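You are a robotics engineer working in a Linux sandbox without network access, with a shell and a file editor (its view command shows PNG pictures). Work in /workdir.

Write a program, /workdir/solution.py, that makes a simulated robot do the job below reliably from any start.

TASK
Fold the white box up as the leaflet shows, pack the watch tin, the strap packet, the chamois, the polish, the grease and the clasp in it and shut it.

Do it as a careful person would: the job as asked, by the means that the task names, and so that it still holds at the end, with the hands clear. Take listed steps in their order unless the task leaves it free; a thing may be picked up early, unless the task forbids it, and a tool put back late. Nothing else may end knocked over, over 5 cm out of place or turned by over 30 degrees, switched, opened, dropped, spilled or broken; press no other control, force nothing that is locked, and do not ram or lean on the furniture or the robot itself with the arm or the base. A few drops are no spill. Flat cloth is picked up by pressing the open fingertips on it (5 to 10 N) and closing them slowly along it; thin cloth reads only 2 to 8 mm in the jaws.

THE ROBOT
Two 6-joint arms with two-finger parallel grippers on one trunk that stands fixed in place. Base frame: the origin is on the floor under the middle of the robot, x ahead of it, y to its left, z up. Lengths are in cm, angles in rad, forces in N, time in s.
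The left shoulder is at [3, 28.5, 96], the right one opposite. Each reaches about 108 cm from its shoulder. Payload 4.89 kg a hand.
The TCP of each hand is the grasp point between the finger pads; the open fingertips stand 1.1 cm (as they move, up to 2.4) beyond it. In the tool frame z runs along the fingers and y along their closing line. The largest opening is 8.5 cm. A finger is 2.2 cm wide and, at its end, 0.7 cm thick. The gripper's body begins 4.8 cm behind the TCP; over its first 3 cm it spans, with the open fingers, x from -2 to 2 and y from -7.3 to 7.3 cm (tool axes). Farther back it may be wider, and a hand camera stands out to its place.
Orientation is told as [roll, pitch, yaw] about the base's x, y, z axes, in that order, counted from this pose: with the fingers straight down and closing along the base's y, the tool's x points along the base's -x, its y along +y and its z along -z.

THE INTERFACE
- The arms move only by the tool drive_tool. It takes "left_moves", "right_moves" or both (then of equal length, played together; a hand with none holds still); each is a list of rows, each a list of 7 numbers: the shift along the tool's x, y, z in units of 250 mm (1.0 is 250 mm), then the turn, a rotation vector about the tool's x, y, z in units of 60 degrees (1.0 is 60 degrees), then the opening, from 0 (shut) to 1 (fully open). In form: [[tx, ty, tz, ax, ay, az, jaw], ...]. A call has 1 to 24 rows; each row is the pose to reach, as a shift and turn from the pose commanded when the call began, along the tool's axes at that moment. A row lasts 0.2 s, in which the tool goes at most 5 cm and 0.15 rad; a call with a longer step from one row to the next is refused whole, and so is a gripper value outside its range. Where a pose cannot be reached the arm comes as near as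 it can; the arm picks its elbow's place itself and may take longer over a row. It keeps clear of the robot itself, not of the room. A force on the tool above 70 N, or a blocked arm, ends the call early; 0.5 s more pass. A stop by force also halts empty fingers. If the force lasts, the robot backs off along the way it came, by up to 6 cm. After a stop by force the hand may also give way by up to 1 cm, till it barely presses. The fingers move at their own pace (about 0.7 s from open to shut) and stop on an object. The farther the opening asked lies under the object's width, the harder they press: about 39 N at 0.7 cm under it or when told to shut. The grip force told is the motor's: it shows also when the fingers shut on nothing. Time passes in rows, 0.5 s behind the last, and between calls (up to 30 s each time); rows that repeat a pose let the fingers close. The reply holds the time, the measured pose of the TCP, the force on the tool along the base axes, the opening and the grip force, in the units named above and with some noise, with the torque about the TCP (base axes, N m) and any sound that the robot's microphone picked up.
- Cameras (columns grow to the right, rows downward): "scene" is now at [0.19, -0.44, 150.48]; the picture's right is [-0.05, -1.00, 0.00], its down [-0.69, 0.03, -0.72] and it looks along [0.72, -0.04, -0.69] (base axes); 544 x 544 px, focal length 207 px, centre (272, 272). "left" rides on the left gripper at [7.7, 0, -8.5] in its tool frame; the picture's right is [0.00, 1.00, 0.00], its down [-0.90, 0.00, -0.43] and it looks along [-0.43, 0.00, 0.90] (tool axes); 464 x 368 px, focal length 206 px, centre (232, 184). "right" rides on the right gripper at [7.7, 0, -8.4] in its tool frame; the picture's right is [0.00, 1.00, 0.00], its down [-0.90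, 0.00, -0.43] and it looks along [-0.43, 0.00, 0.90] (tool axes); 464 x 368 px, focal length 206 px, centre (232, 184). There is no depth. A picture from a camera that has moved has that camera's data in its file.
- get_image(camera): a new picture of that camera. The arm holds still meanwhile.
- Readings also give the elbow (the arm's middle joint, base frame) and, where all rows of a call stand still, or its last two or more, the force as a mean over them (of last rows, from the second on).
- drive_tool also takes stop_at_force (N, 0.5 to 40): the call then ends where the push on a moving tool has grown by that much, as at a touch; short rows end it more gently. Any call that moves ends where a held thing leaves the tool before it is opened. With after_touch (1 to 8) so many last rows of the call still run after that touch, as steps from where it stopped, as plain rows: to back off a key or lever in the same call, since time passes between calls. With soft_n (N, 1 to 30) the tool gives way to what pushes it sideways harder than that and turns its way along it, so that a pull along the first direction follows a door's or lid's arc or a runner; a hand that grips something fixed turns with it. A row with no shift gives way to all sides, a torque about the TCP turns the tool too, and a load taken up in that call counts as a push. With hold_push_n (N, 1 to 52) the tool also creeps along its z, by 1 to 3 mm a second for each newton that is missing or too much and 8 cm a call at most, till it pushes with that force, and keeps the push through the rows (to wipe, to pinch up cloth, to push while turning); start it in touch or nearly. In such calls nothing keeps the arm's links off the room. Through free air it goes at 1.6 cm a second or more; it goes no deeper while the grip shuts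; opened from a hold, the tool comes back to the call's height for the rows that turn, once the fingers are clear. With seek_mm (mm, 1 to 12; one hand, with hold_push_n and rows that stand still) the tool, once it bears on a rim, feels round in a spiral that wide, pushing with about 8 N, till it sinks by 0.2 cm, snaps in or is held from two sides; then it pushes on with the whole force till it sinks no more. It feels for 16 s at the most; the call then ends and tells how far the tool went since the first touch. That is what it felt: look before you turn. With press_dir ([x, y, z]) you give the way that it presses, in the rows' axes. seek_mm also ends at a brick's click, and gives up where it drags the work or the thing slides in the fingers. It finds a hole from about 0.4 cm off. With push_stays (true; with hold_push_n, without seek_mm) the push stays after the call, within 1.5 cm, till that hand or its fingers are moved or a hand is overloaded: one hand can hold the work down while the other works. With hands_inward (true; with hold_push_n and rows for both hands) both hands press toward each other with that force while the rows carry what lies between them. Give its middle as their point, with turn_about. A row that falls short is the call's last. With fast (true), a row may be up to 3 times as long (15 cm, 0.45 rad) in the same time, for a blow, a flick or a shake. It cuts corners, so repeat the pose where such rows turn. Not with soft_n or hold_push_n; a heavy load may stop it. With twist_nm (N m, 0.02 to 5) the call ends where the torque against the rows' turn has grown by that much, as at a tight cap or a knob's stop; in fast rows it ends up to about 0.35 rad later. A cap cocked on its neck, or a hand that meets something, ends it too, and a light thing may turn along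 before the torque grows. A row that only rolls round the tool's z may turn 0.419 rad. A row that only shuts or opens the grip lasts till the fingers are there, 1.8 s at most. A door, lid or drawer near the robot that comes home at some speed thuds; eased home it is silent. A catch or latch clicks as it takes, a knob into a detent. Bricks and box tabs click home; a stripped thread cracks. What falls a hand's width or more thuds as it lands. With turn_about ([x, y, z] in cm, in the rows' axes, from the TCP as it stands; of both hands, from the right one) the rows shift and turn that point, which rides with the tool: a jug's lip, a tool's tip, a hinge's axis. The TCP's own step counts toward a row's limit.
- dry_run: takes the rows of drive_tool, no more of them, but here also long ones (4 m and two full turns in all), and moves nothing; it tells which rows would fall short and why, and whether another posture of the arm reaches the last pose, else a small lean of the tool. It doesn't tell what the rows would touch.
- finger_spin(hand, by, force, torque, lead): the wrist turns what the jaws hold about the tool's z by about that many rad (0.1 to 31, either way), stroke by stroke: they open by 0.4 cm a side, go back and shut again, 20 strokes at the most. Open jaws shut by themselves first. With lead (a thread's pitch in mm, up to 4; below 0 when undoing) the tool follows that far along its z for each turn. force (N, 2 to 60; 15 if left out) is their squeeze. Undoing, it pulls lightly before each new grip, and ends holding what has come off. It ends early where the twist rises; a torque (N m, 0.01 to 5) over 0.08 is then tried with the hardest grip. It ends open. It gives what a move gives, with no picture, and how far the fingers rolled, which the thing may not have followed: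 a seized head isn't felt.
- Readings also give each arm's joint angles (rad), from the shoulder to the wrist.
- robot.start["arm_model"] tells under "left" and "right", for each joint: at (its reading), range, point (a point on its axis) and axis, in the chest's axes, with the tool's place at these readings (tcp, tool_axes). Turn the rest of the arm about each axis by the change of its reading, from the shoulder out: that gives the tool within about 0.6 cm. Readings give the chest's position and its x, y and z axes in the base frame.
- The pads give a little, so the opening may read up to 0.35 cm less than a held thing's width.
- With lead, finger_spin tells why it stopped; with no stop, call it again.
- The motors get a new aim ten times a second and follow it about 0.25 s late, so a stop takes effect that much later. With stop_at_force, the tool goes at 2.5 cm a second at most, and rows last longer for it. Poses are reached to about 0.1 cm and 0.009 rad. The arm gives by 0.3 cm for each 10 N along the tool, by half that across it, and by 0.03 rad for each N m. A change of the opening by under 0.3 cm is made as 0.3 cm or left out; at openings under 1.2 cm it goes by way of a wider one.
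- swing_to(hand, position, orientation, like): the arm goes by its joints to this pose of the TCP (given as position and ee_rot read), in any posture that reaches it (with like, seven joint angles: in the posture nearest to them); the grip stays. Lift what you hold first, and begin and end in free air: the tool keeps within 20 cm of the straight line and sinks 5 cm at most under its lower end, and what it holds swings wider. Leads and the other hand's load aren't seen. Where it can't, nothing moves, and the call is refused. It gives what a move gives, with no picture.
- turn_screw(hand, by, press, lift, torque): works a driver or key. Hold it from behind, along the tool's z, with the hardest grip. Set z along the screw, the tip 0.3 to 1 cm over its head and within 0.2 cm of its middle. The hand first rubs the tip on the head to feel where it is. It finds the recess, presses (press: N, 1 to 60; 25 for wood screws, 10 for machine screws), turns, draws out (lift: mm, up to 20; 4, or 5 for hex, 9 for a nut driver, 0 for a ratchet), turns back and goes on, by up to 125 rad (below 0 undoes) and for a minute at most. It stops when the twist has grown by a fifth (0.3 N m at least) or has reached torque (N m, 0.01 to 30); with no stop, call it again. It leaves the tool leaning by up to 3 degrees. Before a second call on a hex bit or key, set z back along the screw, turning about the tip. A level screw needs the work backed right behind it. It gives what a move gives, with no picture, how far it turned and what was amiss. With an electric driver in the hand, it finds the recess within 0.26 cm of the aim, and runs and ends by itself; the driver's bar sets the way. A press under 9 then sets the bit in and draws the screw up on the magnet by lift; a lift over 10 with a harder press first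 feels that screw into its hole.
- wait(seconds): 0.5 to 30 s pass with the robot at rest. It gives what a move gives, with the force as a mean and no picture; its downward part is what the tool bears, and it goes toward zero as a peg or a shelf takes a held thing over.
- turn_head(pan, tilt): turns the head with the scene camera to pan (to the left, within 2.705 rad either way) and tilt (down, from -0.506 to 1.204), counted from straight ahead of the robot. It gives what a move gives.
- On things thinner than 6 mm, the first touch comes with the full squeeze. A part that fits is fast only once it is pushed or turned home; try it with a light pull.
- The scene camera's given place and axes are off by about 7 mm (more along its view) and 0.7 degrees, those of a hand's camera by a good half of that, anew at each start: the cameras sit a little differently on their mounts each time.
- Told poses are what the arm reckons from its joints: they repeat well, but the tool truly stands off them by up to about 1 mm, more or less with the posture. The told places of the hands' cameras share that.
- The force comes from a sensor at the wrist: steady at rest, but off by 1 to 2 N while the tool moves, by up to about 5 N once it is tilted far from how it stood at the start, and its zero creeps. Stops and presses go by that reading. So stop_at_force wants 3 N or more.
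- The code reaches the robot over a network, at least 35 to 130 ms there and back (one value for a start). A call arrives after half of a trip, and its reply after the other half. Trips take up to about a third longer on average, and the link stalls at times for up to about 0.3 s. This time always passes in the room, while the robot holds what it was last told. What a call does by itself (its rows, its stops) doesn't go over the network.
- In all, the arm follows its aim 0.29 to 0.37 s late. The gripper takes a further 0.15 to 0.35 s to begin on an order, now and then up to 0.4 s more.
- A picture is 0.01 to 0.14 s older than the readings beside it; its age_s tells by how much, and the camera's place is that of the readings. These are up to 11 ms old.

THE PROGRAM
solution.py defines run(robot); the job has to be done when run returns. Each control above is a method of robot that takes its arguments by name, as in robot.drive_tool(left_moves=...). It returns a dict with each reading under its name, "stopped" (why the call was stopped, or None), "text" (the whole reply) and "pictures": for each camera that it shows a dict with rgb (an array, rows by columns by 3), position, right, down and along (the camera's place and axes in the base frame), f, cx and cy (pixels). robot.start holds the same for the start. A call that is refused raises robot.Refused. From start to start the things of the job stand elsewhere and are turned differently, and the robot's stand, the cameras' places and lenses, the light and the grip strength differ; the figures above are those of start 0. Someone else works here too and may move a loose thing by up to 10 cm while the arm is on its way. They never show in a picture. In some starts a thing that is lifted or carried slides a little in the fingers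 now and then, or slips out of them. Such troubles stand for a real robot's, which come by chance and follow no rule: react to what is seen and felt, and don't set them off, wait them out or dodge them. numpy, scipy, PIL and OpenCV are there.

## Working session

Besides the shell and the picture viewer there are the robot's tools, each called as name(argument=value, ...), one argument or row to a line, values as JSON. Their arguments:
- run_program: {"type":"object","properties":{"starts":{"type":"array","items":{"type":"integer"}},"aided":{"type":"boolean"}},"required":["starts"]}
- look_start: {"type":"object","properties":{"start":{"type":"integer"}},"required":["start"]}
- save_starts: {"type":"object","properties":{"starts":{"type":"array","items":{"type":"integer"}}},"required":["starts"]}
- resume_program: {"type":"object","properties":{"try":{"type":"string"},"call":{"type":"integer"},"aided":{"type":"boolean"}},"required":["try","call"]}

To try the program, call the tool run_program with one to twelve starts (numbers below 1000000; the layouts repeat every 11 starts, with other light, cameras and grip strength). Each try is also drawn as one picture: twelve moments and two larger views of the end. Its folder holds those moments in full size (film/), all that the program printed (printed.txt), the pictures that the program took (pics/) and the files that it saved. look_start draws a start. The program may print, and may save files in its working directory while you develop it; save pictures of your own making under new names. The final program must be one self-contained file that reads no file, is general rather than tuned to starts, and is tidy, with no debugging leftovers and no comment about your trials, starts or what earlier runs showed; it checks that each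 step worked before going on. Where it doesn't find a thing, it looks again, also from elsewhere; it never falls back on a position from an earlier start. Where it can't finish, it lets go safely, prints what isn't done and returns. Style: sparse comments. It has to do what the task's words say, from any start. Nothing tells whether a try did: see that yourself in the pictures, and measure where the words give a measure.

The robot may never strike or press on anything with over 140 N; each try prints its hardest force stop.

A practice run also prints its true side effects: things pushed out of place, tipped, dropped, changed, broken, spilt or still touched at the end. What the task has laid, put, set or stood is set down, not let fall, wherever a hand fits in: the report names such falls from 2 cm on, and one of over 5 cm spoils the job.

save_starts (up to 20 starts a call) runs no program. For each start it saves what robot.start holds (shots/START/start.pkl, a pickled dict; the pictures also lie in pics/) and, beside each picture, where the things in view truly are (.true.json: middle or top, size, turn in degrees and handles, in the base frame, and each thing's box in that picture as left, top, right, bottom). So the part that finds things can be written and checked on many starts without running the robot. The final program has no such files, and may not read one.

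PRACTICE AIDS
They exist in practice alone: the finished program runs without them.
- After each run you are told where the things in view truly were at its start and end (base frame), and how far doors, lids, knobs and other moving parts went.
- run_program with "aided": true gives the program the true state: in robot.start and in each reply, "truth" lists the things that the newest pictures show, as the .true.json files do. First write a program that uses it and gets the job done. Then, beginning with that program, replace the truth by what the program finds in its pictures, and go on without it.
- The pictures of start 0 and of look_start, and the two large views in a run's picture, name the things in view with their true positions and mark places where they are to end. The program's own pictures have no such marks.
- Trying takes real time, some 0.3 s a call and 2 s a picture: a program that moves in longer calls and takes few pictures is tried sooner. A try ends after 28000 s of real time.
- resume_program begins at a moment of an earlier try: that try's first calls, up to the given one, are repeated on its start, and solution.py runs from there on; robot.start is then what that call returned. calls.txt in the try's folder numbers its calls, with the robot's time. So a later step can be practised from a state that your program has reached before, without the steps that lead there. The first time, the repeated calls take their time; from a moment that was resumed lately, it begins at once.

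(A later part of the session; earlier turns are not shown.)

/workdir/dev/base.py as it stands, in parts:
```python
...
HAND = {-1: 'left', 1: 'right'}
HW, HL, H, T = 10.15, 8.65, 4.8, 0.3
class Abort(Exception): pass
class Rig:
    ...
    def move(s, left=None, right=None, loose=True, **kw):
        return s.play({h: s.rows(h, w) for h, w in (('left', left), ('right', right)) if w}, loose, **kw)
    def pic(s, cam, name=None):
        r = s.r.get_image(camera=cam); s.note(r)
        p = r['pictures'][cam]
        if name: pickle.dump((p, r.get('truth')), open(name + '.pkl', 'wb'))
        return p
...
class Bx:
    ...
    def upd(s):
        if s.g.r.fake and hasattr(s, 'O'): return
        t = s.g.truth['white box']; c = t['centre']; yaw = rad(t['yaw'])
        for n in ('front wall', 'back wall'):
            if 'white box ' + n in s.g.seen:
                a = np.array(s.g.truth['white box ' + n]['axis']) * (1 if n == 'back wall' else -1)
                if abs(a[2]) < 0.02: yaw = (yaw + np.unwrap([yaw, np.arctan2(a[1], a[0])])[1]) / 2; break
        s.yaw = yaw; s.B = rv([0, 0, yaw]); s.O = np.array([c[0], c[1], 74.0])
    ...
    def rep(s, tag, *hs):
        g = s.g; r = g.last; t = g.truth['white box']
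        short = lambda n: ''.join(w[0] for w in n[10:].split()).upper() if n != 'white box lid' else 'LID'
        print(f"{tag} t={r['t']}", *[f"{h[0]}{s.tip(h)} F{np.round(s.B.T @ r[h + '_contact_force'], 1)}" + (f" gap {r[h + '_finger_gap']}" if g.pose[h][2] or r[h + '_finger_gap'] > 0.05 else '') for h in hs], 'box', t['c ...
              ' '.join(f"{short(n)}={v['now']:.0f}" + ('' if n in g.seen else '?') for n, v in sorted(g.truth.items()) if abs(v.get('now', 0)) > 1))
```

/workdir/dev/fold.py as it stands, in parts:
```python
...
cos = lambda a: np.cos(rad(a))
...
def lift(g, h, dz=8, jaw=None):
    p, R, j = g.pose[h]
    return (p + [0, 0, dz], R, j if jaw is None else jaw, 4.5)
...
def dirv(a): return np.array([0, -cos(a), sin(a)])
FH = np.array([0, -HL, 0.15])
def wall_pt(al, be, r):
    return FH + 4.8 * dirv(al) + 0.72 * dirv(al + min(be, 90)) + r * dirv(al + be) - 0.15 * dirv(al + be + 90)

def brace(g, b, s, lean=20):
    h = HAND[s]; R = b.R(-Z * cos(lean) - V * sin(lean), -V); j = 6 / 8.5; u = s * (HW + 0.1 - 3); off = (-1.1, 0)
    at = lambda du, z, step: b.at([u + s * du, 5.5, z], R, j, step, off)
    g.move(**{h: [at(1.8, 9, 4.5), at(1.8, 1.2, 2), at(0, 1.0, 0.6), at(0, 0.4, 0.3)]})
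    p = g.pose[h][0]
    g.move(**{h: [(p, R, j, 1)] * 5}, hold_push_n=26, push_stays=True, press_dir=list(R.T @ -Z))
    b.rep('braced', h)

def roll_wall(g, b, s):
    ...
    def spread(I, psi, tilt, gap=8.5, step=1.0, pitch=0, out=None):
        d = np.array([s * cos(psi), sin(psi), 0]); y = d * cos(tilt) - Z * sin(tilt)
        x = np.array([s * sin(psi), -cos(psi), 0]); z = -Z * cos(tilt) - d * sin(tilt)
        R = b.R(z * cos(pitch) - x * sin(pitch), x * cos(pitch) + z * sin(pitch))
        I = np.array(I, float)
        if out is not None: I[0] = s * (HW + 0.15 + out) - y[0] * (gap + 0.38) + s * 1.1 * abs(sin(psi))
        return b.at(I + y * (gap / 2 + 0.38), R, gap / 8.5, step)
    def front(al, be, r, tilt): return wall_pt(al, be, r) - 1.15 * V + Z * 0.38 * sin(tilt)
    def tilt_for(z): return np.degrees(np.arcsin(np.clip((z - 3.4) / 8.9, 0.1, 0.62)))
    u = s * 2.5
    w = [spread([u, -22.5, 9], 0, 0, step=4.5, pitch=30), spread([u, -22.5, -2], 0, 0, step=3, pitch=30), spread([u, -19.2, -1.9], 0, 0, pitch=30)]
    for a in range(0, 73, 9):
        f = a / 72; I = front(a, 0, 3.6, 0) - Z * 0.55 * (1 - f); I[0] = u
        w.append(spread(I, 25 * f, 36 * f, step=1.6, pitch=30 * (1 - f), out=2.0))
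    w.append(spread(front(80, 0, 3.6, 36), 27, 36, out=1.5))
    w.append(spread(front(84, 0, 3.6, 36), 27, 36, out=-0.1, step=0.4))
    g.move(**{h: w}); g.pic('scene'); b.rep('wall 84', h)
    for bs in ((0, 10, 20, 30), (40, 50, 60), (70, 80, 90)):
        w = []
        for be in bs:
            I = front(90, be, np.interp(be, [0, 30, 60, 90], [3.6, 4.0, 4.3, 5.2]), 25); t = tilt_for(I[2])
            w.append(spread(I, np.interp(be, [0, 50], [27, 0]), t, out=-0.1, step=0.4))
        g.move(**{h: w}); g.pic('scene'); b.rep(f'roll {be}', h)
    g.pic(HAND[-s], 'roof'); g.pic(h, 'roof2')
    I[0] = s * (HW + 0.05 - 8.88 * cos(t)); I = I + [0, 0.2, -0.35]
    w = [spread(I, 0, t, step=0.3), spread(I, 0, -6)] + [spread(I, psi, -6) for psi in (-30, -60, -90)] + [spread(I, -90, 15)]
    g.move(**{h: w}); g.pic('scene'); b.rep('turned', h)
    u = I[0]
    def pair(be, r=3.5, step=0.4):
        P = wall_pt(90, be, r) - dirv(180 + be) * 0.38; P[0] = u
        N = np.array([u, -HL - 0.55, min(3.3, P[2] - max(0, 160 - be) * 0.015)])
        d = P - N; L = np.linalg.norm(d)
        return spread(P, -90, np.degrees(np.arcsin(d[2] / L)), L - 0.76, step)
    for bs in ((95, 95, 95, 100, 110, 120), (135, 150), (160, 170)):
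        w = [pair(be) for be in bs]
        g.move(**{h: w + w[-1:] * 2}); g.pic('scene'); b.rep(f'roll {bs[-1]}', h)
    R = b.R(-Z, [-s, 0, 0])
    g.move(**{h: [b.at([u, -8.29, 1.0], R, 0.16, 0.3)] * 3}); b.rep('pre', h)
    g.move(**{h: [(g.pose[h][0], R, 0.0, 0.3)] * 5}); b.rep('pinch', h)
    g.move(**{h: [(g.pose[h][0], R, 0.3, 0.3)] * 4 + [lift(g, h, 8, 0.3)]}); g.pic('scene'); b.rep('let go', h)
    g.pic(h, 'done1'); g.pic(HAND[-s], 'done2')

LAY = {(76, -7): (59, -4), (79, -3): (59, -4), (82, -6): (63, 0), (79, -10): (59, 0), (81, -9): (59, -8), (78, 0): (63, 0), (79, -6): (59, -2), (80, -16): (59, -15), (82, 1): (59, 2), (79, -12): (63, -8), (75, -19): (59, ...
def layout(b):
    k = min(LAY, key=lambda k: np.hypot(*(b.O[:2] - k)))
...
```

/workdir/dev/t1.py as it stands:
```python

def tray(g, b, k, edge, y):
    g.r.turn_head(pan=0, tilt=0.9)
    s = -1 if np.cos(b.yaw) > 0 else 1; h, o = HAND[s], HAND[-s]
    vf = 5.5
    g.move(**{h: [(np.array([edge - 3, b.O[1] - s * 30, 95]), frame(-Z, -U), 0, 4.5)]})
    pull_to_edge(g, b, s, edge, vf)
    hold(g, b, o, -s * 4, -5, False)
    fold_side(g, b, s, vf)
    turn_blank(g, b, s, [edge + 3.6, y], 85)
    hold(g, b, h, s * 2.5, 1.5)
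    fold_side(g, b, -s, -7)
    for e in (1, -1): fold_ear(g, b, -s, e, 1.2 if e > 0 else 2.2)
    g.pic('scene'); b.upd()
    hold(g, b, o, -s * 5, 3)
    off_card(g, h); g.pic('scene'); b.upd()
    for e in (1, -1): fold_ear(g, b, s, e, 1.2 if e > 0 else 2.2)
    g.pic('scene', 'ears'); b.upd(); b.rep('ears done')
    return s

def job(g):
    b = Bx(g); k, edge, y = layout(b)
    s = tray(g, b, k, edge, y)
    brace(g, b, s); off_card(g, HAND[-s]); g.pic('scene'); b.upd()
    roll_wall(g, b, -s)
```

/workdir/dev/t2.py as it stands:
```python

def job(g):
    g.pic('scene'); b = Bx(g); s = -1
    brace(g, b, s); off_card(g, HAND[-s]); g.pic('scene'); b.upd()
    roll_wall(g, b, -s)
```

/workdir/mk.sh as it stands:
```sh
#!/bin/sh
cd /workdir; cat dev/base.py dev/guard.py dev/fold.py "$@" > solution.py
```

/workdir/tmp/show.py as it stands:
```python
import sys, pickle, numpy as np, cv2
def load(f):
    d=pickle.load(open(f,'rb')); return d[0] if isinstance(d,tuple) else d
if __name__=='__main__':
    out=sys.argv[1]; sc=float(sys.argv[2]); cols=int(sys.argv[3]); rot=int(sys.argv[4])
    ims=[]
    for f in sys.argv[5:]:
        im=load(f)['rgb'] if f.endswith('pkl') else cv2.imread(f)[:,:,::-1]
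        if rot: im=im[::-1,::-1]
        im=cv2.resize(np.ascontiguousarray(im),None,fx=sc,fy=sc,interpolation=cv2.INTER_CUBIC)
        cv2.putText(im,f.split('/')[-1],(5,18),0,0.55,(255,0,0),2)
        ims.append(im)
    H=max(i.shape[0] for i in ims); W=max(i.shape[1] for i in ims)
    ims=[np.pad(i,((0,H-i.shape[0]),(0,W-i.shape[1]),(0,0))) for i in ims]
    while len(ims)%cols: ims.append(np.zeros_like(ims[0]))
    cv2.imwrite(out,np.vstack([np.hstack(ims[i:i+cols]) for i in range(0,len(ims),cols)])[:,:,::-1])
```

resume_program(
  try="017_start1",
  call=45,
  aided=true,
)

```text
start 1: the program ran to its end; ended at 147 s after 23 calls; force stops 0; side effects: post box is still touched; post box inner is still touched; post box left side is still touched; picture: runs/019_start1/film.png
truly, at the start (base frame, cm): white box middle [79.3, -3.1, 74.1], turned -17.0 degrees; watch tin middle [102.9, -35.8, 75.1], turned 122.0 degrees; white box inside top [79.4, -2.9, 74.3], turned -17.0 degrees; strap packet middle [63.5, -35.0, 74.9], turned -87.0 degrees; chamois middle [91.0, 44.4, 74.8], turned -1.0 degrees; polish middle [84.2, -29.7, 74.9], turned -79.0 degrees; grease middle [97.3, 32.4, 74.9], turned -74.0 degrees; clasp middle [81.0, 41.1, 74.8], turned 172.0 degrees; white box left lid wing middle [74.6, 21.2, 74.1], turned to 0.0 degrees (shut 90.0, open 0.0); white box left front ear middle [64.1, -10.2, 74.1], turned to -0.0 degrees (shut 90.0, open 0.0); white box inner wall middle [74.5, -18.9, 74.1], turned to -0.0 degrees (shut 90.0, open 0.0); white box left back ear middle [70.5, 11.1, 74.1], turned to 0.0 degrees (shut 90.0, open 0.0); white box wall top middle [75.3, -16.3, 74.1], turned to -0.0 degrees (shut 90.0,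 open 0.0); white box front wall middle [76.1, -13.7, 74.1], turned to -0.0 degrees (shut 90.0, open 0.0); white box lid middle [85.6, 17.6, 74.1], turned to 0.0 degrees (shut 90.0, open 0.0); white box lid flap middle [88.5, 27.3, 74.1], turned to 0.0 degrees (shut 90.0, open 0.0)
truly, at the end (base frame, cm): white box middle [66.0, -4.8, 74.1], turned -84.0 degrees; watch tin middle [102.9, -35.8, 75.1], turned 122.0 degrees; white box inside top [66.1, -4.8, 74.3], turned -84.0 degrees; strap packet middle [63.5, -35.0, 74.9], turned -87.0 degrees; white box wall top middle [57.3, -5.7, 78.9], turned to 97.8 degrees (shut 90.0, open 0.0); white box inner wall middle [60.0, -5.4, 78.9], turned to -2.8 degrees (shut 90.0, open 0.0); white box left back ear middle [73.5, 3.4, 76.5], turned to 89.1 degrees (shut 90.0, open 0.0); white box front wall middle [57.2, -5.7, 76.6], turned to 85.6 degrees (shut 90.0, open 0.0); white box left side middle [65.0, 5.2, 76.6], turned to 91.7 degrees (shut 90.0, open 0.0); white box back wall middle [77.0, -3.7, 74.2], turned to -0.0 degrees (shut 90.0, open 0.0); white box right side middle [67.0, -14.8, 76.6], turned to 91.6 degrees (shut 90.0, open 0.0); white box right back ear middle [75.0, -11.3, 76.5], turned to 90.7 degrees (shut 90.0, open 0.0); white box left lid wing middle [86.6, 8.9, 74.2], turned to 0.5 degrees (shut 90.0, open 0.0); white box lid middle [87.5, -2.6, 74.2], turned to -0.0 degrees (shut 90.0, open 0.0); white box right lid wing middle [89.0, -14.1, 74.2], turned to 0.0 degrees (shut 90.0, open 0.0); leaflet middle [112.9, 2.4, 87.3], turned -91.0 degrees
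truly, parts that move: white box left lid wing turns from 90 (shut) to 0 (open) degrees: 0 at the start, 0 to 0.5 on the way, 0.5 at the end; white box left front ear turns from 90 (shut) to 0 (open) degrees: -0 at the start, -0 to 89.4 on the way, 89.4 at the end; white box inner wall turns from 90 (shut) to 0 (open) degrees: -0 at the start, -2.8 to 13.1 on the way, -2.8 at the end; white box left back ear turns from 90 (shut) to 0 (open) degrees: 0 at the start, 0 to 89.4 on the way, 89.1 at the end; white box wall top turns from 90 (shut) to 0 (open) degrees: -0 at the start, -0 to 97.8 on the way, 97.8 at the end; white box front wall turns from 90 (shut) to 0 (open) degrees: -0 at the start, -0.2 to 89.1 on the way, 85.6 at the end; white box lid turns from 90 (shut) to 0 (open) degrees: 0 at the start, -0.1 to 0 on the way, -0 at the end; white box lid flap turns from 90 (shut) to 0 (open) degrees: 0 at the start, 0 to 0 on the way, -0 at the end
braced t=116.9 l[-7.28  4.58  0.49] F[-7.5 -9.9 26. ] gap 6.24 box [63.9, -4.1, 74.1] -90.0  LBE=89 LFE=84 LS=92 RBE=91 RFE=85 RS=80
wall 84 t=127.3 r[ 8.2  -9.34  6.71] F[15.1 -9.2  5.6] gap 8.56 box [64.8, -4.8, 74.1] -85.0  FW=70 IW=7 LBE=89 LFE=89 LS=92 RBE=91 RFE=122 RS=80 WT=8
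roll 30 t=130.0 r[ 8.01 -7.32  6.64] F[ 24.9 -22.3  13.4] gap 8.61 box [65.2, -4.6, 74.1] -84.0  FW=75 IW=13 LBE=89 LFE=89 LS=92 RBE=91 RFE=148 RS=74 WT=23
roll 60 t=132.0 r[ 7.44 -6.11  6.04] F[ 27.4 -27.8  21.5] gap 8.61 box [65.4, -4.4, 74.1] -84.0  FW=79 IW=13 LBE=89 LFE=89 LS=92 RBE=91 RFE=154 RS=70 WT=43
(left the tool)
roll 90 t=135.1 r[ 7.12 -4.43  4.65] F[ 42.3 -27.1  15. ] gap 8.67 box [66.5, -4.1, 74.1] -82.0  FW=81 IW=10 LBE=89 LFE=89 LS=92 RBE=91 RFE=155 RS=69 WT=80
(left the tool)
turned t=141.4 r[ 1.47 -8.03  4.05] F[ 1.1 -0.3  9.9] gap 8.64 box [66.1, -4.8, 74.1] -84.0  FW=89 IW=7 LBE=89 LFE=89? LS=92 RBE=91 RFE=144 RS=72 WT=77
roll 120 t=144.6 r[ 1.51 -6.44  4.57] F[ 4.2  3.  25.8] gap 4.03 box [66.0, -4.8, 74.1] -84.0  FW=86 IW=3 LBE=89 LFE=89? LS=92 RBE=91 RFE=160 RS=90 WT=92
ABORT SHORT ['right'] [array([0.94, 0.05, 2.57])]
```

```bash
cd /workdir; ls runs/019_start1 runs/019_start1/pics; python3 tmp/show.py tmp/m.png 1.6 2 0 runs/019_start1/roof.pkl runs/019_start1/roof2.pkl
```

```text
runs/019_start1:
calls.txt
film
film.png
pics
printed.txt
roof.pkl
roof2.pkl
solution.py

runs/019_start1/pics:
062_scene.json
062_scene.png
063_scene.json
063_scene.png
068_scene.json
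068_scene.png
072_scene.json
072_scene.png
074_scene.json
074_scene.png
076_scene.json
076_scene.png
079_scene.json
079_scene.png
080_left.json
080_left.png
081_right.json
081_right.png
084_scene.json
084_scene.png
086_scene.json
086_scene.png
```

View /workdir/tmp/m.png

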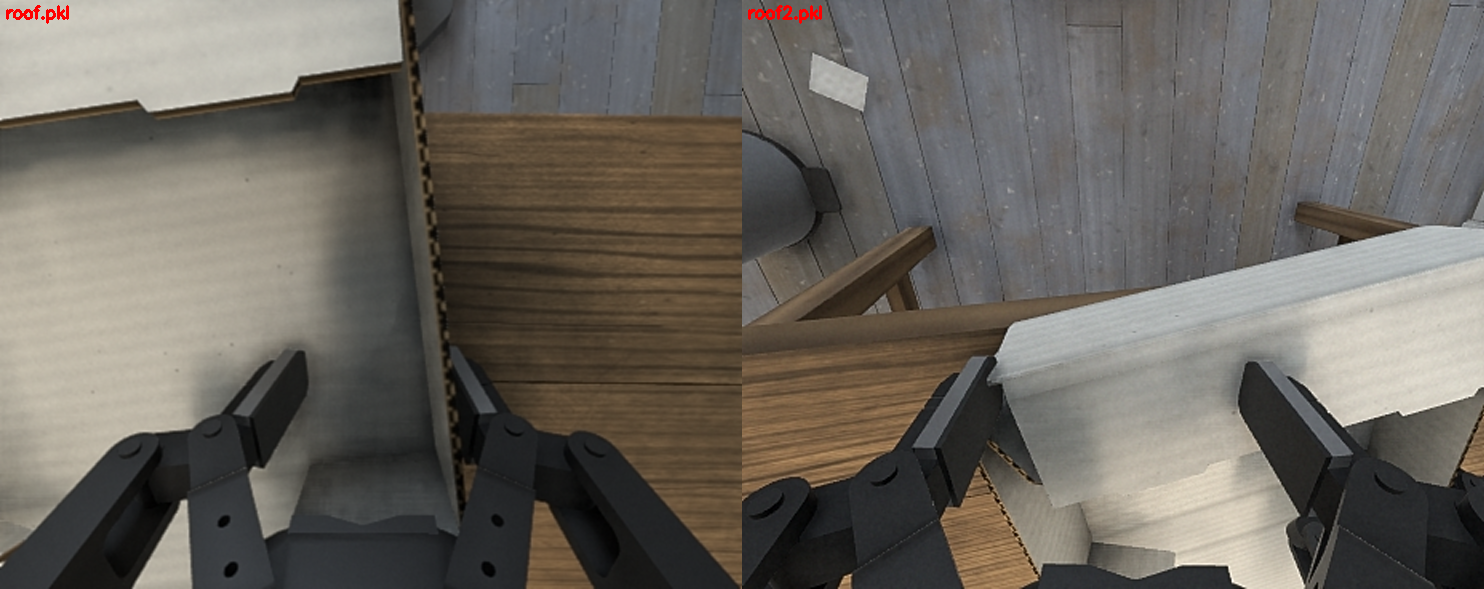

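```bash
cd /workdir; python3 - <<'E'
s=open('dev/fold.py').read()
old=s[s.index("    for a in range(0, 73, 9):"):s.index("    for bs in ((0, 10, 20, 30)")]
new='''    for a in range(0, 73, 9):
        f = a / 72; I = front(a, 0, 3.6, 0) - Z * 0.55 * (1 - f); I[0] = u
        w.append(spread(I, 25 * f, 36 * f, step=1.6, pitch=30 * (1 - f), out=2.0))
        if a in (36, 54, 72): g.move(**{h: w}); w = []; g.pic('scene'); g.pic(h, f'a{a}'); b.rep(f'wall {a}', h)
    w.append(spread(front(80, 0, 3.6, 36), 27, 36, out=1.5))
    g.move(**{h: w}); w = []; g.pic('scene'); g.pic(h, f'a80'); b.rep(f'wall 80', h)
    w.append(spread(front(84, 0, 3.6, 36), 27, 36, out=-0.1, step=0.4))
    g.move(**{h: w}); g.pic('scene'); g.pic(h, 'a84'); b.rep('wall 84', h)
    raise Abort('x')
'''
s=s.replace(old,new); open('dev/fold.py','w').write(s)
E
./mk.sh dev/t2.py
```

```text
(no output)
```

resume_program(
  try="017_start1",
  call=45,
  aided=true,
)

```text
start 1: the program ran to its end; ended at 131 s after 21 calls; force stops 0; side effects: post box is still touched; post box front is still touched; post box inner is still touched; post box right front ear is still touched; post box left side is still touched; post box right side is still touched; picture: runs/020_start1/film.png
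truly, at the start (base frame, cm): white box middle [79.3, -3.1, 74.1], turned -17.0 degrees; watch tin middle [102.9, -35.8, 75.1], turned 122.0 degrees; white box inside top [79.4, -2.9, 74.3], turned -17.0 degrees; strap packet middle [63.5, -35.0, 74.9], turned -87.0 degrees; chamois middle [91.0, 44.4, 74.8], turned -1.0 degrees; polish middle [84.2, -29.7, 74.9], turned -79.0 degrees; grease middle [97.3, 32.4, 74.9], turned -74.0 degrees; clasp middle [81.0, 41.1, 74.8], turned 172.0 degrees; white box left lid wing middle [74.6, 21.2, 74.1], turned to 0.0 degrees (shut 90.0, open 0.0); white box left front ear middle [64.1, -10.2, 74.1], turned to -0.0 degrees (shut 90.0, open 0.0); white box inner wall middle [74.5, -18.9, 74.1], turned to -0.0 degrees (shut 90.0, open 0.0); white box left back ear middle [70.5, 11.1, 74.1], turned to 0.0 degrees (shut 90.0, open 0.0); white box wall top middle [75.3, -16.3, 74.1], turned to -0.0 degrees (shut 90.0, open 0.0); white box front wall middle [76.1, -13.7, 74.1], turned to -0.0 degrees (shut 90.0, open 0.0); white box lid middle [85.6, 17.6, 74.1], turned to 0.0 degrees (shut 90.0, open 0.0); white box lid flap middle [88.5, 27.3, 74.1], turned to 0.0 degrees (shut 90.0, open 0.0)
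truly, at the end (base frame, cm): white box middle [64.8, -4.7, 74.1], turned -85.0 degrees; watch tin middle [102.9, -35.8, 75.1], turned 122.0 degrees; white box inside top [65.0, -4.7, 74.3], turned -85.0 degrees; strap packet middle [63.5, -35.0, 74.9], turned -87.0 degrees; chamois middle [91.0, 44.4, 74.8], turned -1.0 degrees; clasp middle [81.0, 41.1, 74.8], turned 172.0 degrees; white box left back ear middle [72.6, 3.3, 76.5], turned to 89.3 degrees (shut 90.0, open 0.0); white box right front ear middle [58.7, -13.4, 77.0], turned to 120.1 degrees (shut 90.0, open 0.0); white box left side middle [64.0, 5.3, 76.6], turned to 92.0 degrees (shut 90.0, open 0.0); white box inner wall middle [54.3, -5.6, 81.7], turned to 6.4 degrees (shut 90.0, open 0.0); white box wall top middle [54.6, -5.6, 79.0], turned to 7.0 degrees (shut 90.0, open 0.0); white box front wall middle [55.4, -5.5, 76.4], turned to 71.1 degrees (shut 90.0, open 0.0); white box back wall middle [75.9, -3.8, 74.1], turned to 0.0 degrees (shut 90.0, open 0.0); white box right side middle [65.7, -15.3, 76.5], turned to 79.5 degrees (shut 90.0, open 0.0); white box left front ear middle [55.9, 1.7, 76.5], turned to 89.1 degrees (shut 90.0, open 0.0); white box right back ear middle [73.7, -12.0, 77.0], turned to 90.9 degrees (shut 90.0, open 0.0)
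truly, parts that move: white box left lid wing turns from 90 (shut) to 0 (open) degrees: 0 at the start, 0 to 0 on the way, 0 at the end; white box left front ear turns from 90 (shut) to 0 (open) degrees: -0 at the start, -0 to 89.1 on the way, 89.1 at the end; white box inner wall turns from 90 (shut) to 0 (open) degrees: -0 at the start, -0 to 10.3 on the way, 6.4 at the end; white box left back ear turns from 90 (shut) to 0 (open) degrees: 0 at the start, 0 to 89.4 on the way, 89.3 at the end; white box wall top turns from 90 (shut) to 0 (open) degrees: -0 at the start, -0 to 11.4 on the way, 7 at the end; white box front wall turns from 90 (shut) to 0 (open) degrees: -0 at the start, -0.2 to 71.1 on the way, 71.1 at the end; white box lid turns from 90 (shut) to 0 (open) degrees: 0 at the start, 0 to 0 on the way, -0 at the end; white box lid flap turns from 90 (shut) to 0 (open) degrees: 0 at the start, 0 to 0 on the way, 0 at the end
braced t=117.0 l[-7.28  4.63  0.5 ] F[-7.5 -9.9 25.8] gap 6.24 box [63.9, -4.1, 74.1] -90.0  LBE=89 LFE=84 LS=92 RBE=91 RFE=85 RS=80
wall 36 t=125.1 r[  8.61 -16.33   3.54] F[-3.5 -2.8 -1.2] gap 8.51 box [64.3, -4.5, 74.1] -88.0  FW=25 IW=10 LBE=89 LFE=86 LS=91 RBE=91 RFE=85 RS=80? WT=11
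wall 54 t=126.3 r[  9.03 -13.96   5.14] F[-4.5 -4.3  1.5] gap 8.51 box [64.6, -4.8, 74.1] -87.0  FW=40 IW=10 LBE=89 LFE=88 LS=92 RBE=91 RFE=85 RS=80? WT=11
wall 72 t=127.8 r[  9.54 -11.27   6.14] F[-5.5 -5.9  6.7] gap 8.56 box [64.9, -5.2, 74.1] -84.0  FW=53 IW=10 LBE=89 LFE=89 LS=92 RBE=91? RFE=85 RS=80 WT=11
wall 80 t=129.1 r[ 9.27 -9.82  6.71] F[ 0.4 -2.2  3.2] gap 8.51 box [64.9, -5.2, 74.1] -84.0  FW=62 IW=10 LBE=89 LFE=89 LS=92 RBE=91 RFE=85 RS=80 WT=11
wall 84 t=131.0 r[ 8.19 -9.35  6.68] F[13.9 -8.2  3.3] gap 8.56 box [64.8, -4.8, 74.1] -85.0  FW=71 IW=6 LBE=89 LFE=89 LS=92 RBE=91 RFE=119 RS=80 WT=7
ABORT x
```

```bash
cd /workdir; python3 tmp/show.py tmp/m.png 1.1 3 0 runs/020_start1/a{36,54,72,80,84}.pkl; cat runs/020_start1/calls.txt | tail -24 | cut -c1-260
```

```text
43 109.8 s drive_tool
44 111.7 s drive_tool
45 111.8 s get_image
46 111.9 s get_image
47 115.2 s drive_tool
48 117.0 s drive_tool
49 118.1 s drive_tool
50 118.2 s get_image
51 123.8 s drive_tool
52 125.1 s drive_tool
53 125.2 s get_image
54 125.2 s get_image
55 126.3 s drive_tool
56 126.4 s get_image
57 126.5 s get_image
58 127.8 s drive_tool
59 127.9 s get_image
60 128.0 s get_image
61 129.1 s drive_tool
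62 129.2 s get_image
63 129.2 s get_image
64 131.0 s drive_tool
65 131.1 s get_image
66 131.1 s get_image
```

View /workdir/tmp/m.png

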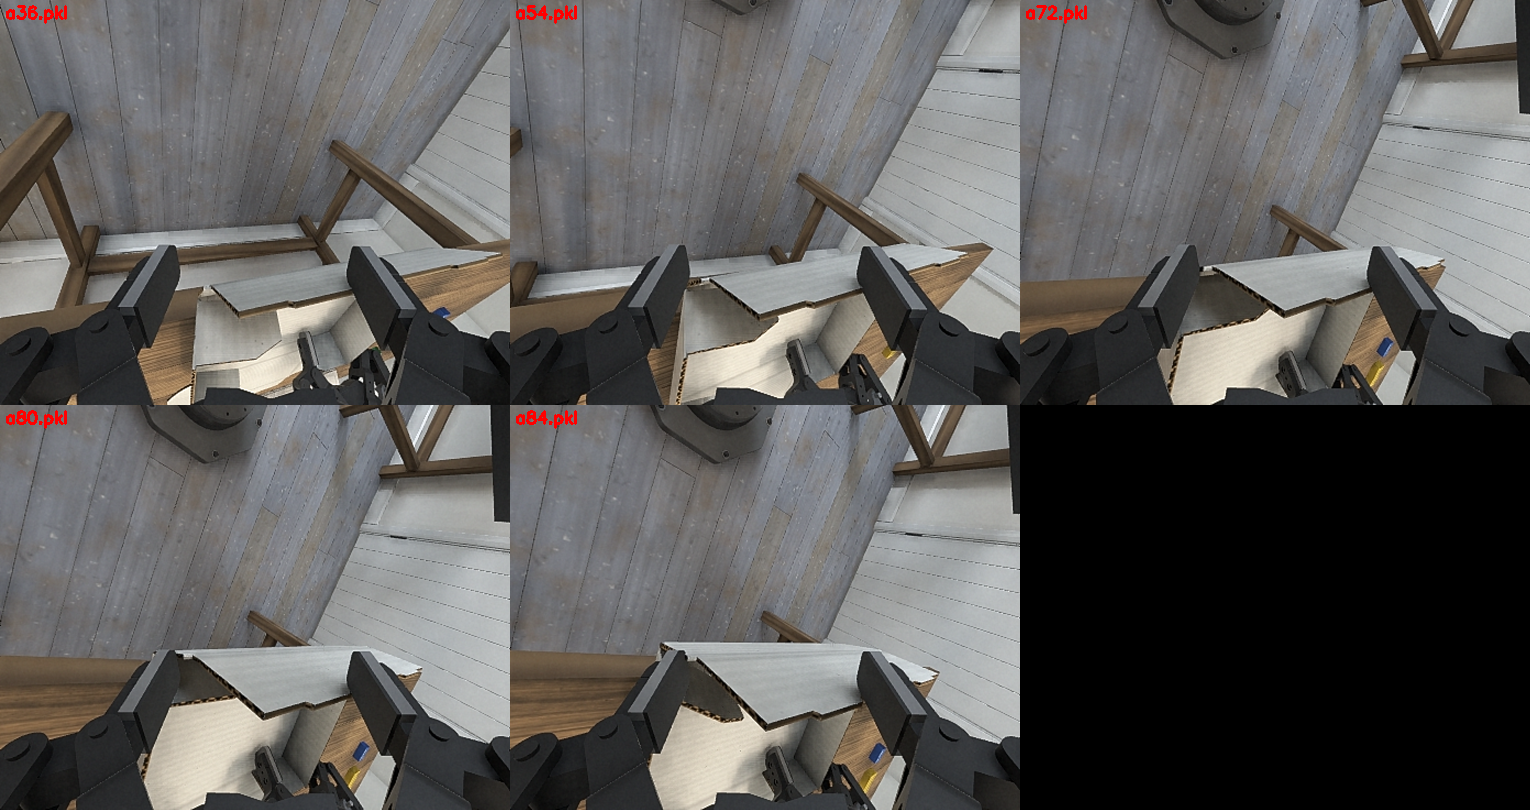

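```bash
cd /workdir; python3 - <<'E'
s=open('dev/fold.py').read()
s=s.replace("j = 6 / 8.5; u = s * (HW + 0.1 - 3); off","j = 7 / 8.5; u = s * (HW + 0.3 - 3.5); off").replace("* 5}, hold_push_n=26, push_stays=True, press_dir","* 6}, hold_push_n=35, push_stays=True, press_dir")
old=s[s.index("    u = s * 2.5\n"):s.index("    g.pic(HAND[-s], 'roof')")]
new='''    u = s * 6.6; o = HAND[-s]
    w = [spread([u, -22.5, 9], 0, 0, step=4.5, pitch=30), spread([u, -22.5, -2], 0, 0, step=3, pitch=30), spread([u, -19.2, -1.9], 0, 0, pitch=30)]
    for a in range(0, 81, 8):
        f = a / 80; I = front(a, 0, 3.3, 0) - Z * 0.55 * (1 - f); I[0] = u
        w.append(spread(I, 38 * f, 36 * f, step=1.6, pitch=30 - 15 * f))
    I = front(90, 0, 3.0, 36); I[0] = u
    w.append(spread(I, 38, 36, pitch=15))
    g.move(**{h: w}); g.pic('scene'); g.pic(h, 'a80'); b.rep('wall 90', h, o)
    w = [spread(I, 38, 36, out=0, step=0.4, pitch=15)]
    g.move(**{h: w}); g.pic('scene'); g.pic(h, 'a84'); b.rep('side in', h, o)
    for bs in ((10, 20, 30), (40, 50, 60), (70, 80, 90)):
        w = []
        for be in bs:
            I = front(90, be, np.interp(be, [0, 30, 60, 90], [3.0, 3.8, 4.3, 5.2]), 25); t = tilt_for(I[2])
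            w.append(spread(I, np.interp(be, [0, 60], [38, 0]), t, out=0, step=0.4, pitch=np.interp(be, [0, 60], [15, 0])))
        g.move(**{h: w}); g.pic('scene'); b.rep(f'roll {be}', h, o)
'''
s=s.replace(old,new); open('dev/fold.py','w').write(s)
E
./mk.sh dev/t1.py; python3 dev/fake.py 1 9 | grep "^==\|guard\|ABORT\|Error\|^t "; ./mk.sh dev/t2.py
```

```text
== start 1
t 139.3 calls 51
== start 9
t 139.3 calls 51
```

resume_program(
  try="017_start1",
  call=45,
  aided=true,
)

```text
start 1: the program ran to its end; ended at 154 s after 35 calls; force stops 0; side effects: post box is still touched; post box left side is still touched; picture: runs/021_start1/film.png
truly, at the start (base frame, cm): white box middle [79.3, -3.1, 74.1], turned -17.0 degrees; watch tin middle [102.9, -35.8, 75.1], turned 122.0 degrees; white box inside top [79.4, -2.9, 74.3], turned -17.0 degrees; strap packet middle [63.5, -35.0, 74.9], turned -87.0 degrees; chamois middle [91.0, 44.4, 74.8], turned -1.0 degrees; polish middle [84.2, -29.7, 74.9], turned -79.0 degrees; grease middle [97.3, 32.4, 74.9], turned -74.0 degrees; clasp middle [81.0, 41.1, 74.8], turned 172.0 degrees; white box left lid wing middle [74.6, 21.2, 74.1], turned to 0.0 degrees (shut 90.0, open 0.0); white box left front ear middle [64.1, -10.2, 74.1], turned to -0.0 degrees (shut 90.0, open 0.0); white box inner wall middle [74.5, -18.9, 74.1], turned to -0.0 degrees (shut 90.0, open 0.0); white box left back ear middle [70.5, 11.1, 74.1], turned to 0.0 degrees (shut 90.0, open 0.0); white box wall top middle [75.3, -16.3, 74.1], turned to -0.0 degrees (shut 90.0, open 0.0); white box front wall middle [76.1, -13.7, 74.1], turned to -0.0 degrees (shut 90.0, open 0.0); white box lid middle [85.6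, 17.6, 74.1], turned to 0.0 degrees (shut 90.0, open 0.0); white box lid flap middle [88.5, 27.3, 74.1], turned to 0.0 degrees (shut 90.0, open 0.0)
truly, at the end (base frame, cm): white box middle [64.2, -4.3, 74.1], turned -90.0 degrees; white box inside top [64.3, -4.3, 74.3], turned -90.0 degrees; strap packet middle [63.5, -35.0, 74.9], turned -87.0 degrees; polish middle [84.2, -29.7, 74.9], turned -79.0 degrees; white box left back ear middle [72.5, 3.2, 76.4], turned to 89.4 degrees (shut 90.0, open 0.0); white box inner wall middle [54.5, -4.3, 80.0], turned to 36.8 degrees (shut 90.0, open 0.0); white box left side middle [64.1, 5.8, 76.6], turned to 92.0 degrees (shut 90.0, open 0.0); white box wall top middle [52.6, -4.4, 78.2], turned to 54.0 degrees (shut 90.0, open 0.0); white box back wall middle [75.2, -4.2, 74.2], turned to 0.2 degrees (shut 90.0, open 0.0); white box front wall middle [54.0, -4.3, 76.0], turned to 51.4 degrees (shut 90.0, open 0.0); white box left front ear middle [55.8, 2.8, 76.4], turned to 89.4 degrees (shut 90.0, open 0.0); white box right back ear middle [72.5, -12.0, 76.9], turned to 90.9 degrees (shut 90.0, open 0.0); white box right side middle [64.2, -14.7, 76.5], turned to 82.6 degrees (shut 90.0, open 0.0); white box left lid wing middle [86.0, 7.5, 74.2], turned to 0.0 degrees (shut 90.0, open 0.0); white box lid middle [85.8, -4.1, 74.2], turned to -0.2 degrees (shut 90.0, open 0.0); white box right lid wing middle [86.2, -15.7, 74.2], turned to 0.0 degrees (shut 90.0, open 0.0)
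truly, parts that move: white box left lid wing turns from 90 (shut) to 0 (open) degrees: 0 at the start, 0 to 0 on the way, 0 at the end; white box left front ear turns from 90 (shut) to 0 (open) degrees: -0 at the start, -0 to 90 on the way, 89.4 at the end; white box inner wall turns from 90 (shut) to 0 (open) degrees: -0 at the start, -0 to 66.3 on the way, 36.8 at the end; white box left back ear turns from 90 (shut) to 0 (open) degrees: 0 at the start, 0 to 89.4 on the way, 89.4 at the end; white box wall top turns from 90 (shut) to 0 (open) degrees: -0 at the start, -0 to 95.2 on the way, 54 at the end; white box front wall turns from 90 (shut) to 0 (open) degrees: -0 at the start, -0.2 to 90.5 on the way, 51.4 at the end; white box lid turns from 90 (shut) to 0 (open) degrees: 0 at the start, -0.2 to 0 on the way, -0.2 at the end; white box lid flap turns from 90 (shut) to 0 (open) degrees: 0 at the start, 0 to 0 on the way, 0 at the end
braced t=117.1 l[-6.89  4.62  0.39] F[ -6.2 -12.7  35.7] gap 7.39 box [63.9, -4.1, 74.1] -90.0  LBE=89 LFE=84 LS=92 RBE=91 RFE=85 RS=80
wall 90 t=126.3 r[ 9.65 -7.66  6.19] F[-0.2 -2.1  1.4] gap 8.51 l[-6.77  4.88  0.27] F[-4.2 -5.3 33.3] gap 7.44 box [64.2, -4.3, 74.1] -89.0  FW=80 IW=8 LBE=89 LFE=89 LS=92 RBE=91? RFE=87 RS=79 WT=9
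side in t=128.0 r[ 8.35 -7.66  6.11] F[ 0.9 -0.8  1.8] gap 8.51 l[-6.77  4.88  0.27] F[-4.4 -4.3 34.2] gap 7.49 box [64.2, -4.3, 74.1] -89.0  FW=82 IW=6 LBE=89 LFE=89 LS=92 RBE=91 RFE=89 RS=89 WT=7
roll 30 t=129.9 r[ 7.6  -6.57  6.21] F[ 1.4 -3.9  1.1] gap 8.51 l[-6.77  4.89  0.27] F[-4.9 -5.5 35.2] gap 7.49 box [64.2, -4.3, 74.1] -89.0  FW=90 IW=11 LBE=89 LFE=90 LS=92 RBE=91 RFE=90 RS=91 WT=13
roll 60 t=131.9 r[ 6.68 -5.56  5.59] F[ 4.3 -2.6  3.2] gap 8.64 l[-6.77  4.9   0.26] F[-4.5 -5.5 34.8] gap 7.49 box [64.2, -4.3, 74.1] -89.0  FW=90 IW=13 LBE=89 LFE=90 LS=92 RBE=91 RFE=90 RS=92 WT=42
roll 90 t=134.0 r[ 6.29 -3.95  4.4 ] F[ 4.9 -4.9  4.2] gap 8.64 l[-6.77  4.91  0.26] F[-4.5 -4.4 33.9] gap 7.49 box [64.2, -4.3, 74.1] -89.0  FW=90 IW=20 LBE=89 LFE=90 LS=92 RBE=91 RFE=90 RS=92 WT=67
(left the tool)
turned t=140.2 r[ 1.56 -8.15  3.8 ] F[ 0.6 -1.2  4.6] gap 8.61 box [64.2, -4.3, 74.1] -89.0  FW=89 IW=19 LBE=89 LFE=90? LS=92 RBE=91 RFE=90? RS=88 WT=75
roll 120 t=143.4 r[ 1.55 -6.85  3.58] F[ 1.  -0.9  6.7] gap 3.87 box [64.2, -4.3, 74.1] -89.0  FW=89 IW=41 LBE=89 LFE=90? LS=92 RBE=91 RFE=90? RS=88 WT=75
roll 150 t=145.5 r[ 1.53 -7.32  2.37] F[0.3 1.9 5.7] gap 2.8 box [64.2, -4.3, 74.1] -89.0  FW=88 IW=51 LBE=89 LFE=90? LS=92 RBE=91 RFE=90? RS=90 WT=94
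roll 170 t=147.1 r[ 1.53 -7.54  2.02] F[1.2 9.9 8.6] gap 2.0 box [64.2, -4.3, 74.1] -89.0  FW=89 IW=64 LBE=89 LFE=90? LS=92 RBE=91 RFE=90? RS=90 WT=95
pre t=148.9 r[ 1.52 -7.55  1.99] F[ 2.  14.8 20.7] gap 1.95 box [64.2, -4.3, 74.1] -89.0  FW=89 IW=65 LBE=89 LFE=90? LS=92 RBE=91 RFE=90? RS=90 WT=95
pinch t=150.8 r[ 1.51 -7.57  2.02] F[-0.4 11.7 21.2] gap 1.95 box [64.2, -4.3, 74.1] -90.0  FW=89 IW=66 LBE=89 LFE=90? LS=92 RBE=91 RFE=90? RS=90 WT=94
let go t=153.9 r[ 1.51 -8.29  8.99] F[-0.3 -0.4 -0.4] gap 2.59 box [64.2, -4.3, 74.1] -90.0  FW=51 IW=37 LBE=89 LFE=90? LS=92 RBE=91 RFE=90? RS=83 WT=54
```

```bash
cd /workdir; python3 - <<'E'
s=open('dev/fold.py').read()
s=s.replace('''def wall_pt(al, be, r):
    return FH + 4.8 * dirv(al) + 0.72 * dirv(al + min(be, 90))''','''def wall_pt(al, be, r, t1=75):
    return FH + 4.8 * dirv(al) + 0.72 * dirv(al + min(be, t1))''')
old=s[s.index("    g.pic(HAND[-s], 'roof')"):s.index("LAY = ")]
new='''    b.upd()
    I[0] = s * (HW + 0.05 - 8.88 * cos(t)); I = I + [0, 0.2, -0.35]
    w = [spread(I, 0, t, step=0.3), spread(I, 0, -6)] + [spread(I, psi, -6) for psi in (-30, -60, -90)] + [spread(I, -90, 15)]
    g.move(**{h: w}); g.pic('scene'); b.rep('turned', h)
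    u = I[0]
    def pair(be, r=3.4, step=0.4, t1=75):
        P = wall_pt(90, be, r, t1); P[0] = u
        N = np.array([u, -HL - 0.2, min(3.3, P[2] - max(0, 160 - be) * 0.015)])
        d = P - N; L = np.linalg.norm(d)
        return spread(P + d / L * 0.38, -90, np.degrees(np.arcsin(d[2] / L)), L, step)
    for bs in ((95, 95, 95, 100, 110, 120), (135, 150), (160,), (170,), (180,)):
        w = [pair(be, t1=np.interp(be, [140, 170], [75, 65]), r=np.interp(be, [120, 170], [3.5, 3.2])) for be in bs]
        g.move(**{h: w + w[-1:] * 2}); g.pic('scene'); b.rep(f'roll {bs[-1]}', h)
    p, R, j = g.pose[h]
    g.move(**{h: [(p, R, 0.05, 0.3)] * 5}); g.pic('scene'); b.rep('pinch', h)
    g.move(**{h: [(p - Z * 0.4, R, 0.05, 0.1)]}); g.pic('scene'); b.rep('down', h)
    g.move(**{h: [(g.pose[h][0], R, 0.3, 0.3)] * 4 + [lift(g, h, 8, 0.3)]}); g.pic('scene'); b.rep('let go', h)
    g.pic(h, 'done1'); g.pic(HAND[-s], 'done2')

'''
s=s.replace(old,new); open('dev/fold.py','w').write(s)
E
./mk.sh dev/t2.py
```

```text
(no output)
```

resume_program(
  try="017_start1",
  call=45,
  aided=true,
)

```text
start 1: the program ran to its end; ended at 159 s after 40 calls; force stops 0; side effects: post box is still touched; post box left side is still touched; picture: runs/022_start1/film.png
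truly, at the start (base frame, cm): white box middle [79.3, -3.1, 74.1], turned -17.0 degrees; watch tin middle [102.9, -35.8, 75.1], turned 122.0 degrees; white box inside top [79.4, -2.9, 74.3], turned -17.0 degrees; strap packet middle [63.5, -35.0, 74.9], turned -87.0 degrees; chamois middle [91.0, 44.4, 74.8], turned -1.0 degrees; polish middle [84.2, -29.7, 74.9], turned -79.0 degrees; grease middle [97.3, 32.4, 74.9], turned -74.0 degrees; clasp middle [81.0, 41.1, 74.8], turned 172.0 degrees; white box left lid wing middle [74.6, 21.2, 74.1], turned to 0.0 degrees (shut 90.0, open 0.0); white box left front ear middle [64.1, -10.2, 74.1], turned to -0.0 degrees (shut 90.0, open 0.0); white box inner wall middle [74.5, -18.9, 74.1], turned to -0.0 degrees (shut 90.0, open 0.0); white box left back ear middle [70.5, 11.1, 74.1], turned to 0.0 degrees (shut 90.0, open 0.0); white box wall top middle [75.3, -16.3, 74.1], turned to -0.0 degrees (shut 90.0, open 0.0); white box front wall middle [76.1, -13.7, 74.1], turned to -0.0 degrees (shut 90.0, open 0.0); white box lid middle [85.6, 17.6, 74.1], turned to 0.0 degrees (shut 90.0, open 0.0); white box lid flap middle [88.5, 27.3, 74.1], turned to 0.0 degrees (shut 90.0, open 0.0)
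truly, at the end (base frame, cm): white box middle [64.2, -4.3, 74.1], turned -89.0 degrees; white box inside top [64.4, -4.3, 74.3], turned -89.0 degrees; strap packet middle [63.5, -35.0, 74.9], turned -87.0 degrees; polish middle [84.2, -29.7, 74.9], turned -79.0 degrees; white box left back ear middle [72.5, 3.2, 76.4], turned to 89.4 degrees (shut 90.0, open 0.0); white box left side middle [64.1, 5.8, 76.6], turned to 92.0 degrees (shut 90.0, open 0.0); white box inner wall middle [54.9, -4.4, 79.4], turned to 62.6 degrees (shut 90.0, open 0.0); white box wall top middle [52.6, -4.4, 78.3], turned to 45.0 degrees (shut 90.0, open 0.0); white box back wall middle [75.3, -4.1, 74.2], turned to 0.2 degrees (shut 90.0, open 0.0); white box front wall middle [54.1, -4.4, 76.0], turned to 51.6 degrees (shut 90.0, open 0.0); white box left front ear middle [55.8, 2.7, 76.4], turned to 89.5 degrees (shut 90.0, open 0.0); white box right back ear middle [72.6, -12.0, 76.9], turned to 90.9 degrees (shut 90.0, open 0.0); white box right side middle [64.3, -14.7, 76.5], turned to 82.6 degrees (shut 90.0, open 0.0); white box left lid wing middle [86.0, 7.5, 74.2], turned to 0.0 degrees (shut 90.0, open 0.0); white box lid middle [85.8, -4.0, 74.2], turned to -0.2 degrees (shut 90.0, open 0.0); white box right lid wing middle [86.3, -15.6, 74.2], turned to 0.0 degrees (shut 90.0, open 0.0)
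truly, parts that move: white box left lid wing turns from 90 (shut) to 0 (open) degrees: 0 at the start, 0 to 0 on the way, 0 at the end; white box left front ear turns from 90 (shut) to 0 (open) degrees: -0 at the start, -0 to 90 on the way, 89.5 at the end; white box inner wall turns from 90 (shut) to 0 (open) degrees: -0 at the start, -0 to 110.4 on the way, 62.6 at the end; white box left back ear turns from 90 (shut) to 0 (open) degrees: 0 at the start, 0 to 89.4 on the way, 89.4 at the end; white box wall top turns from 90 (shut) to 0 (open) degrees: -0 at the start, -0 to 78.1 on the way, 45 at the end; white box front wall turns from 90 (shut) to 0 (open) degrees: -0 at the start, -0.2 to 90.5 on the way, 51.6 at the end; white box lid turns from 90 (shut) to 0 (open) degrees: 0 at the start, -0.2 to 0 on the way, -0.2 at the end; white box lid flap turns from 90 (shut) to 0 (open) degrees: 0 at the start, 0 to 0 on the way, 0 at the end
8] F[ -6.2 -12.8  35.7] gap 7.39 box [63.9, -4.1, 74.1] -90.0  LBE=89 LFE=84 LS=92 RBE=91 RFE=85 RS=80
wall 90 t=126.3 r[ 9.65 -7.61  6.21] F[-0.6 -2.2  1.1] gap 8.51 l[-6.81  4.83  0.27] F[-4.4 -4.7 33. ] gap 7.49 box [64.2, -4.3, 74.1] -89.0  FW=81 IW=8 LBE=89 LFE=89 LS=92 RBE=91? RFE=87 RS=79 WT=8
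side in t=128.0 r[ 8.35 -7.6   6.18] F[ 1.3 -1.8  1.5] gap 8.51 l[-6.81  4.83  0.27] F[-4.3 -4.6 32.5] gap 7.49 box [64.2, -4.3, 74.1] -89.0  FW=83 IW=6 LBE=89 LFE=89 LS=92 RBE=91 RFE=89 RS=89 WT=7
roll 30 t=129.9 r[ 7.63 -6.55  6.26] F[ 2.2 -4.6  0.9] gap 8.56 l[-6.81  4.84  0.27] F[-4.2 -4.2 33.3] gap 7.49 box [64.2, -4.3, 74.1] -89.0  FW=90 IW=11 LBE=89 LFE=90 LS=92 RBE=91 RFE=90 RS=90 WT=13
roll 60 t=131.9 r[ 6.69 -5.53  5.62] F[ 3.7 -1.6  3. ] gap 8.64 l[-6.8   4.84  0.27] F[-4.5 -5.4 35.3] gap 7.49 box [64.2, -4.3, 74.1] -89.0  FW=90 IW=13 LBE=89 LFE=90 LS=92 RBE=91 RFE=90 RS=92 WT=43
roll 90 t=134.0 r[ 6.29 -3.99  4.55] F[ 6.2 -5.1  4.7] gap 8.64 l[-6.81  4.86  0.26] F[-4.2 -4.6 34.3] gap 7.49 box [64.2, -4.3, 74.1] -89.0  FW=90 IW=18 LBE=89 LFE=90 LS=92 RBE=91 RFE=90 RS=92 WT=67
(left the tool)
turned t=140.2 r[ 1.55 -8.19  3.99] F[-0.9 -1.1  3.9] gap 8.56 box [64.2, -4.3, 74.1] -89.0  FW=88 IW=16 LBE=89 LFE=90 LS=92 RBE=91? RFE=90 RS=88 WT=76
(left the tool)
roll 120 t=144.5 r[ 1.55 -6.84  3.35] F[ 0.9 -1.4  6.1] gap 4.08 box [64.2, -4.3, 74.1] -89.0  FW=88 IW=38 LBE=89 LFE=90 LS=92 RBE=91 RFE=89 RS=88 WT=78
roll 150 t=146.3 r[ 1.51 -7.45  2.63] F[-0.6 -1.2  7.4] gap 2.8 box [64.2, -4.3, 74.1] -89.0  FW=88 IW=64 LBE=89 LFE=90 LS=92 RBE=91 RFE=89 RS=88 WT=78
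roll 160 t=147.7 r[ 1.51 -7.78  2.37] F[-0.7 -2.4  5.4] gap 2.24 box [64.2, -4.3, 74.1] -89.0  FW=88 IW=77 LBE=89 LFE=90 LS=92 RBE=91 RFE=89 RS=88 WT=78
roll 170 t=149.7 r[ 1.51 -7.98  2.26] F[-1.6  0.5  3.6] gap 1.73 box [64.2, -4.3, 74.1] -89.0  FW=88 IW=88 LBE=89 LFE=90 LS=92 RBE=91 RFE=90 RS=88 WT=76
roll 180 t=151.7 r[ 1.54 -8.12  2.2 ] F[-1.5  4.9  4.4] gap 1.36 box [64.2, -4.3, 74.1] -89.0  FW=89 IW=98 LBE=89 LFE=90 LS=92 RBE=91 RFE=90 RS=88 WT=74
pinch t=153.7 r[ 1.5  -8.3   2.22] F[-1.3  1.3  5.2] gap 0.91 box [64.2, -4.3, 74.1] -89.0  FW=90 IW=110 LBE=89 LFE=90 LS=92 RBE=91 RFE=90 RS=88 WT=70
down t=155.3 r[ 1.5  -8.29  2.22] F[ 0.2 -1.5 14.8] gap 0.91 box [64.2, -4.3, 74.1] -89.0  FW=90 IW=110 LBE=89 LFE=90 LS=92 RBE=91 RFE=90 RS=88 WT=70
let go t=158.5 r[ 1.59 -8.33  9.61] F[ 0.3 -0.5 -0.3] gap 2.56 box [64.2, -4.3, 74.1] -89.0  FW=52 IW=63 LBE=89 LFE=90 LS=92 RBE=91 RFE=85 RS=83 WT=45
```

```bash
cd /workdir; grep -n "" runs/022_start1/calls.txt | tail -22; cat > dev/t3.py <<'E'

def job(g):
    g.pic('scene'); b = Bx(g); h = 'right'; o = 'left'
    p, R, j = g.pose[h]; b.rep('start', h)
    for f in (20, 30, 40, 50):
        g.move(**{h: [(g.pose[h][0], R, 0.09, 0.3)] * 6}, hold_push_n=f); g.pic('scene'); b.rep(f'push {f}', h)
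    g.move(**{h: [(g.pose[h][0], R, 0.3, 0.3)] * 4 + [lift(g, h, 8, 0.3)]}); g.pic('scene'); b.rep('let go', h)
    g.pic(h, 'done1'); g.pic(o, 'done2')
E
./mk.sh dev/t3.py
```

```text
64:64 136.2 s drive_tool
65:65 140.2 s drive_tool
66:66 140.3 s get_image
67:67 143.6 s drive_tool
68:68 144.5 s drive_tool
69:69 144.6 s get_image
70:70 146.3 s drive_tool
71:71 146.4 s get_image
72:72 147.7 s drive_tool
73:73 147.8 s get_image
74:74 149.7 s drive_tool
75:75 149.8 s get_image
76:76 151.7 s drive_tool
77:77 151.8 s get_image
78:78 153.7 s drive_tool
79:79 153.8 s get_image
80:80 155.3 s drive_tool
81:81 155.4 s get_image
82:82 158.5 s drive_tool
83:83 158.6 s get_image
84:84 158.7 s get_image
85:85 158.8 s get_image
```

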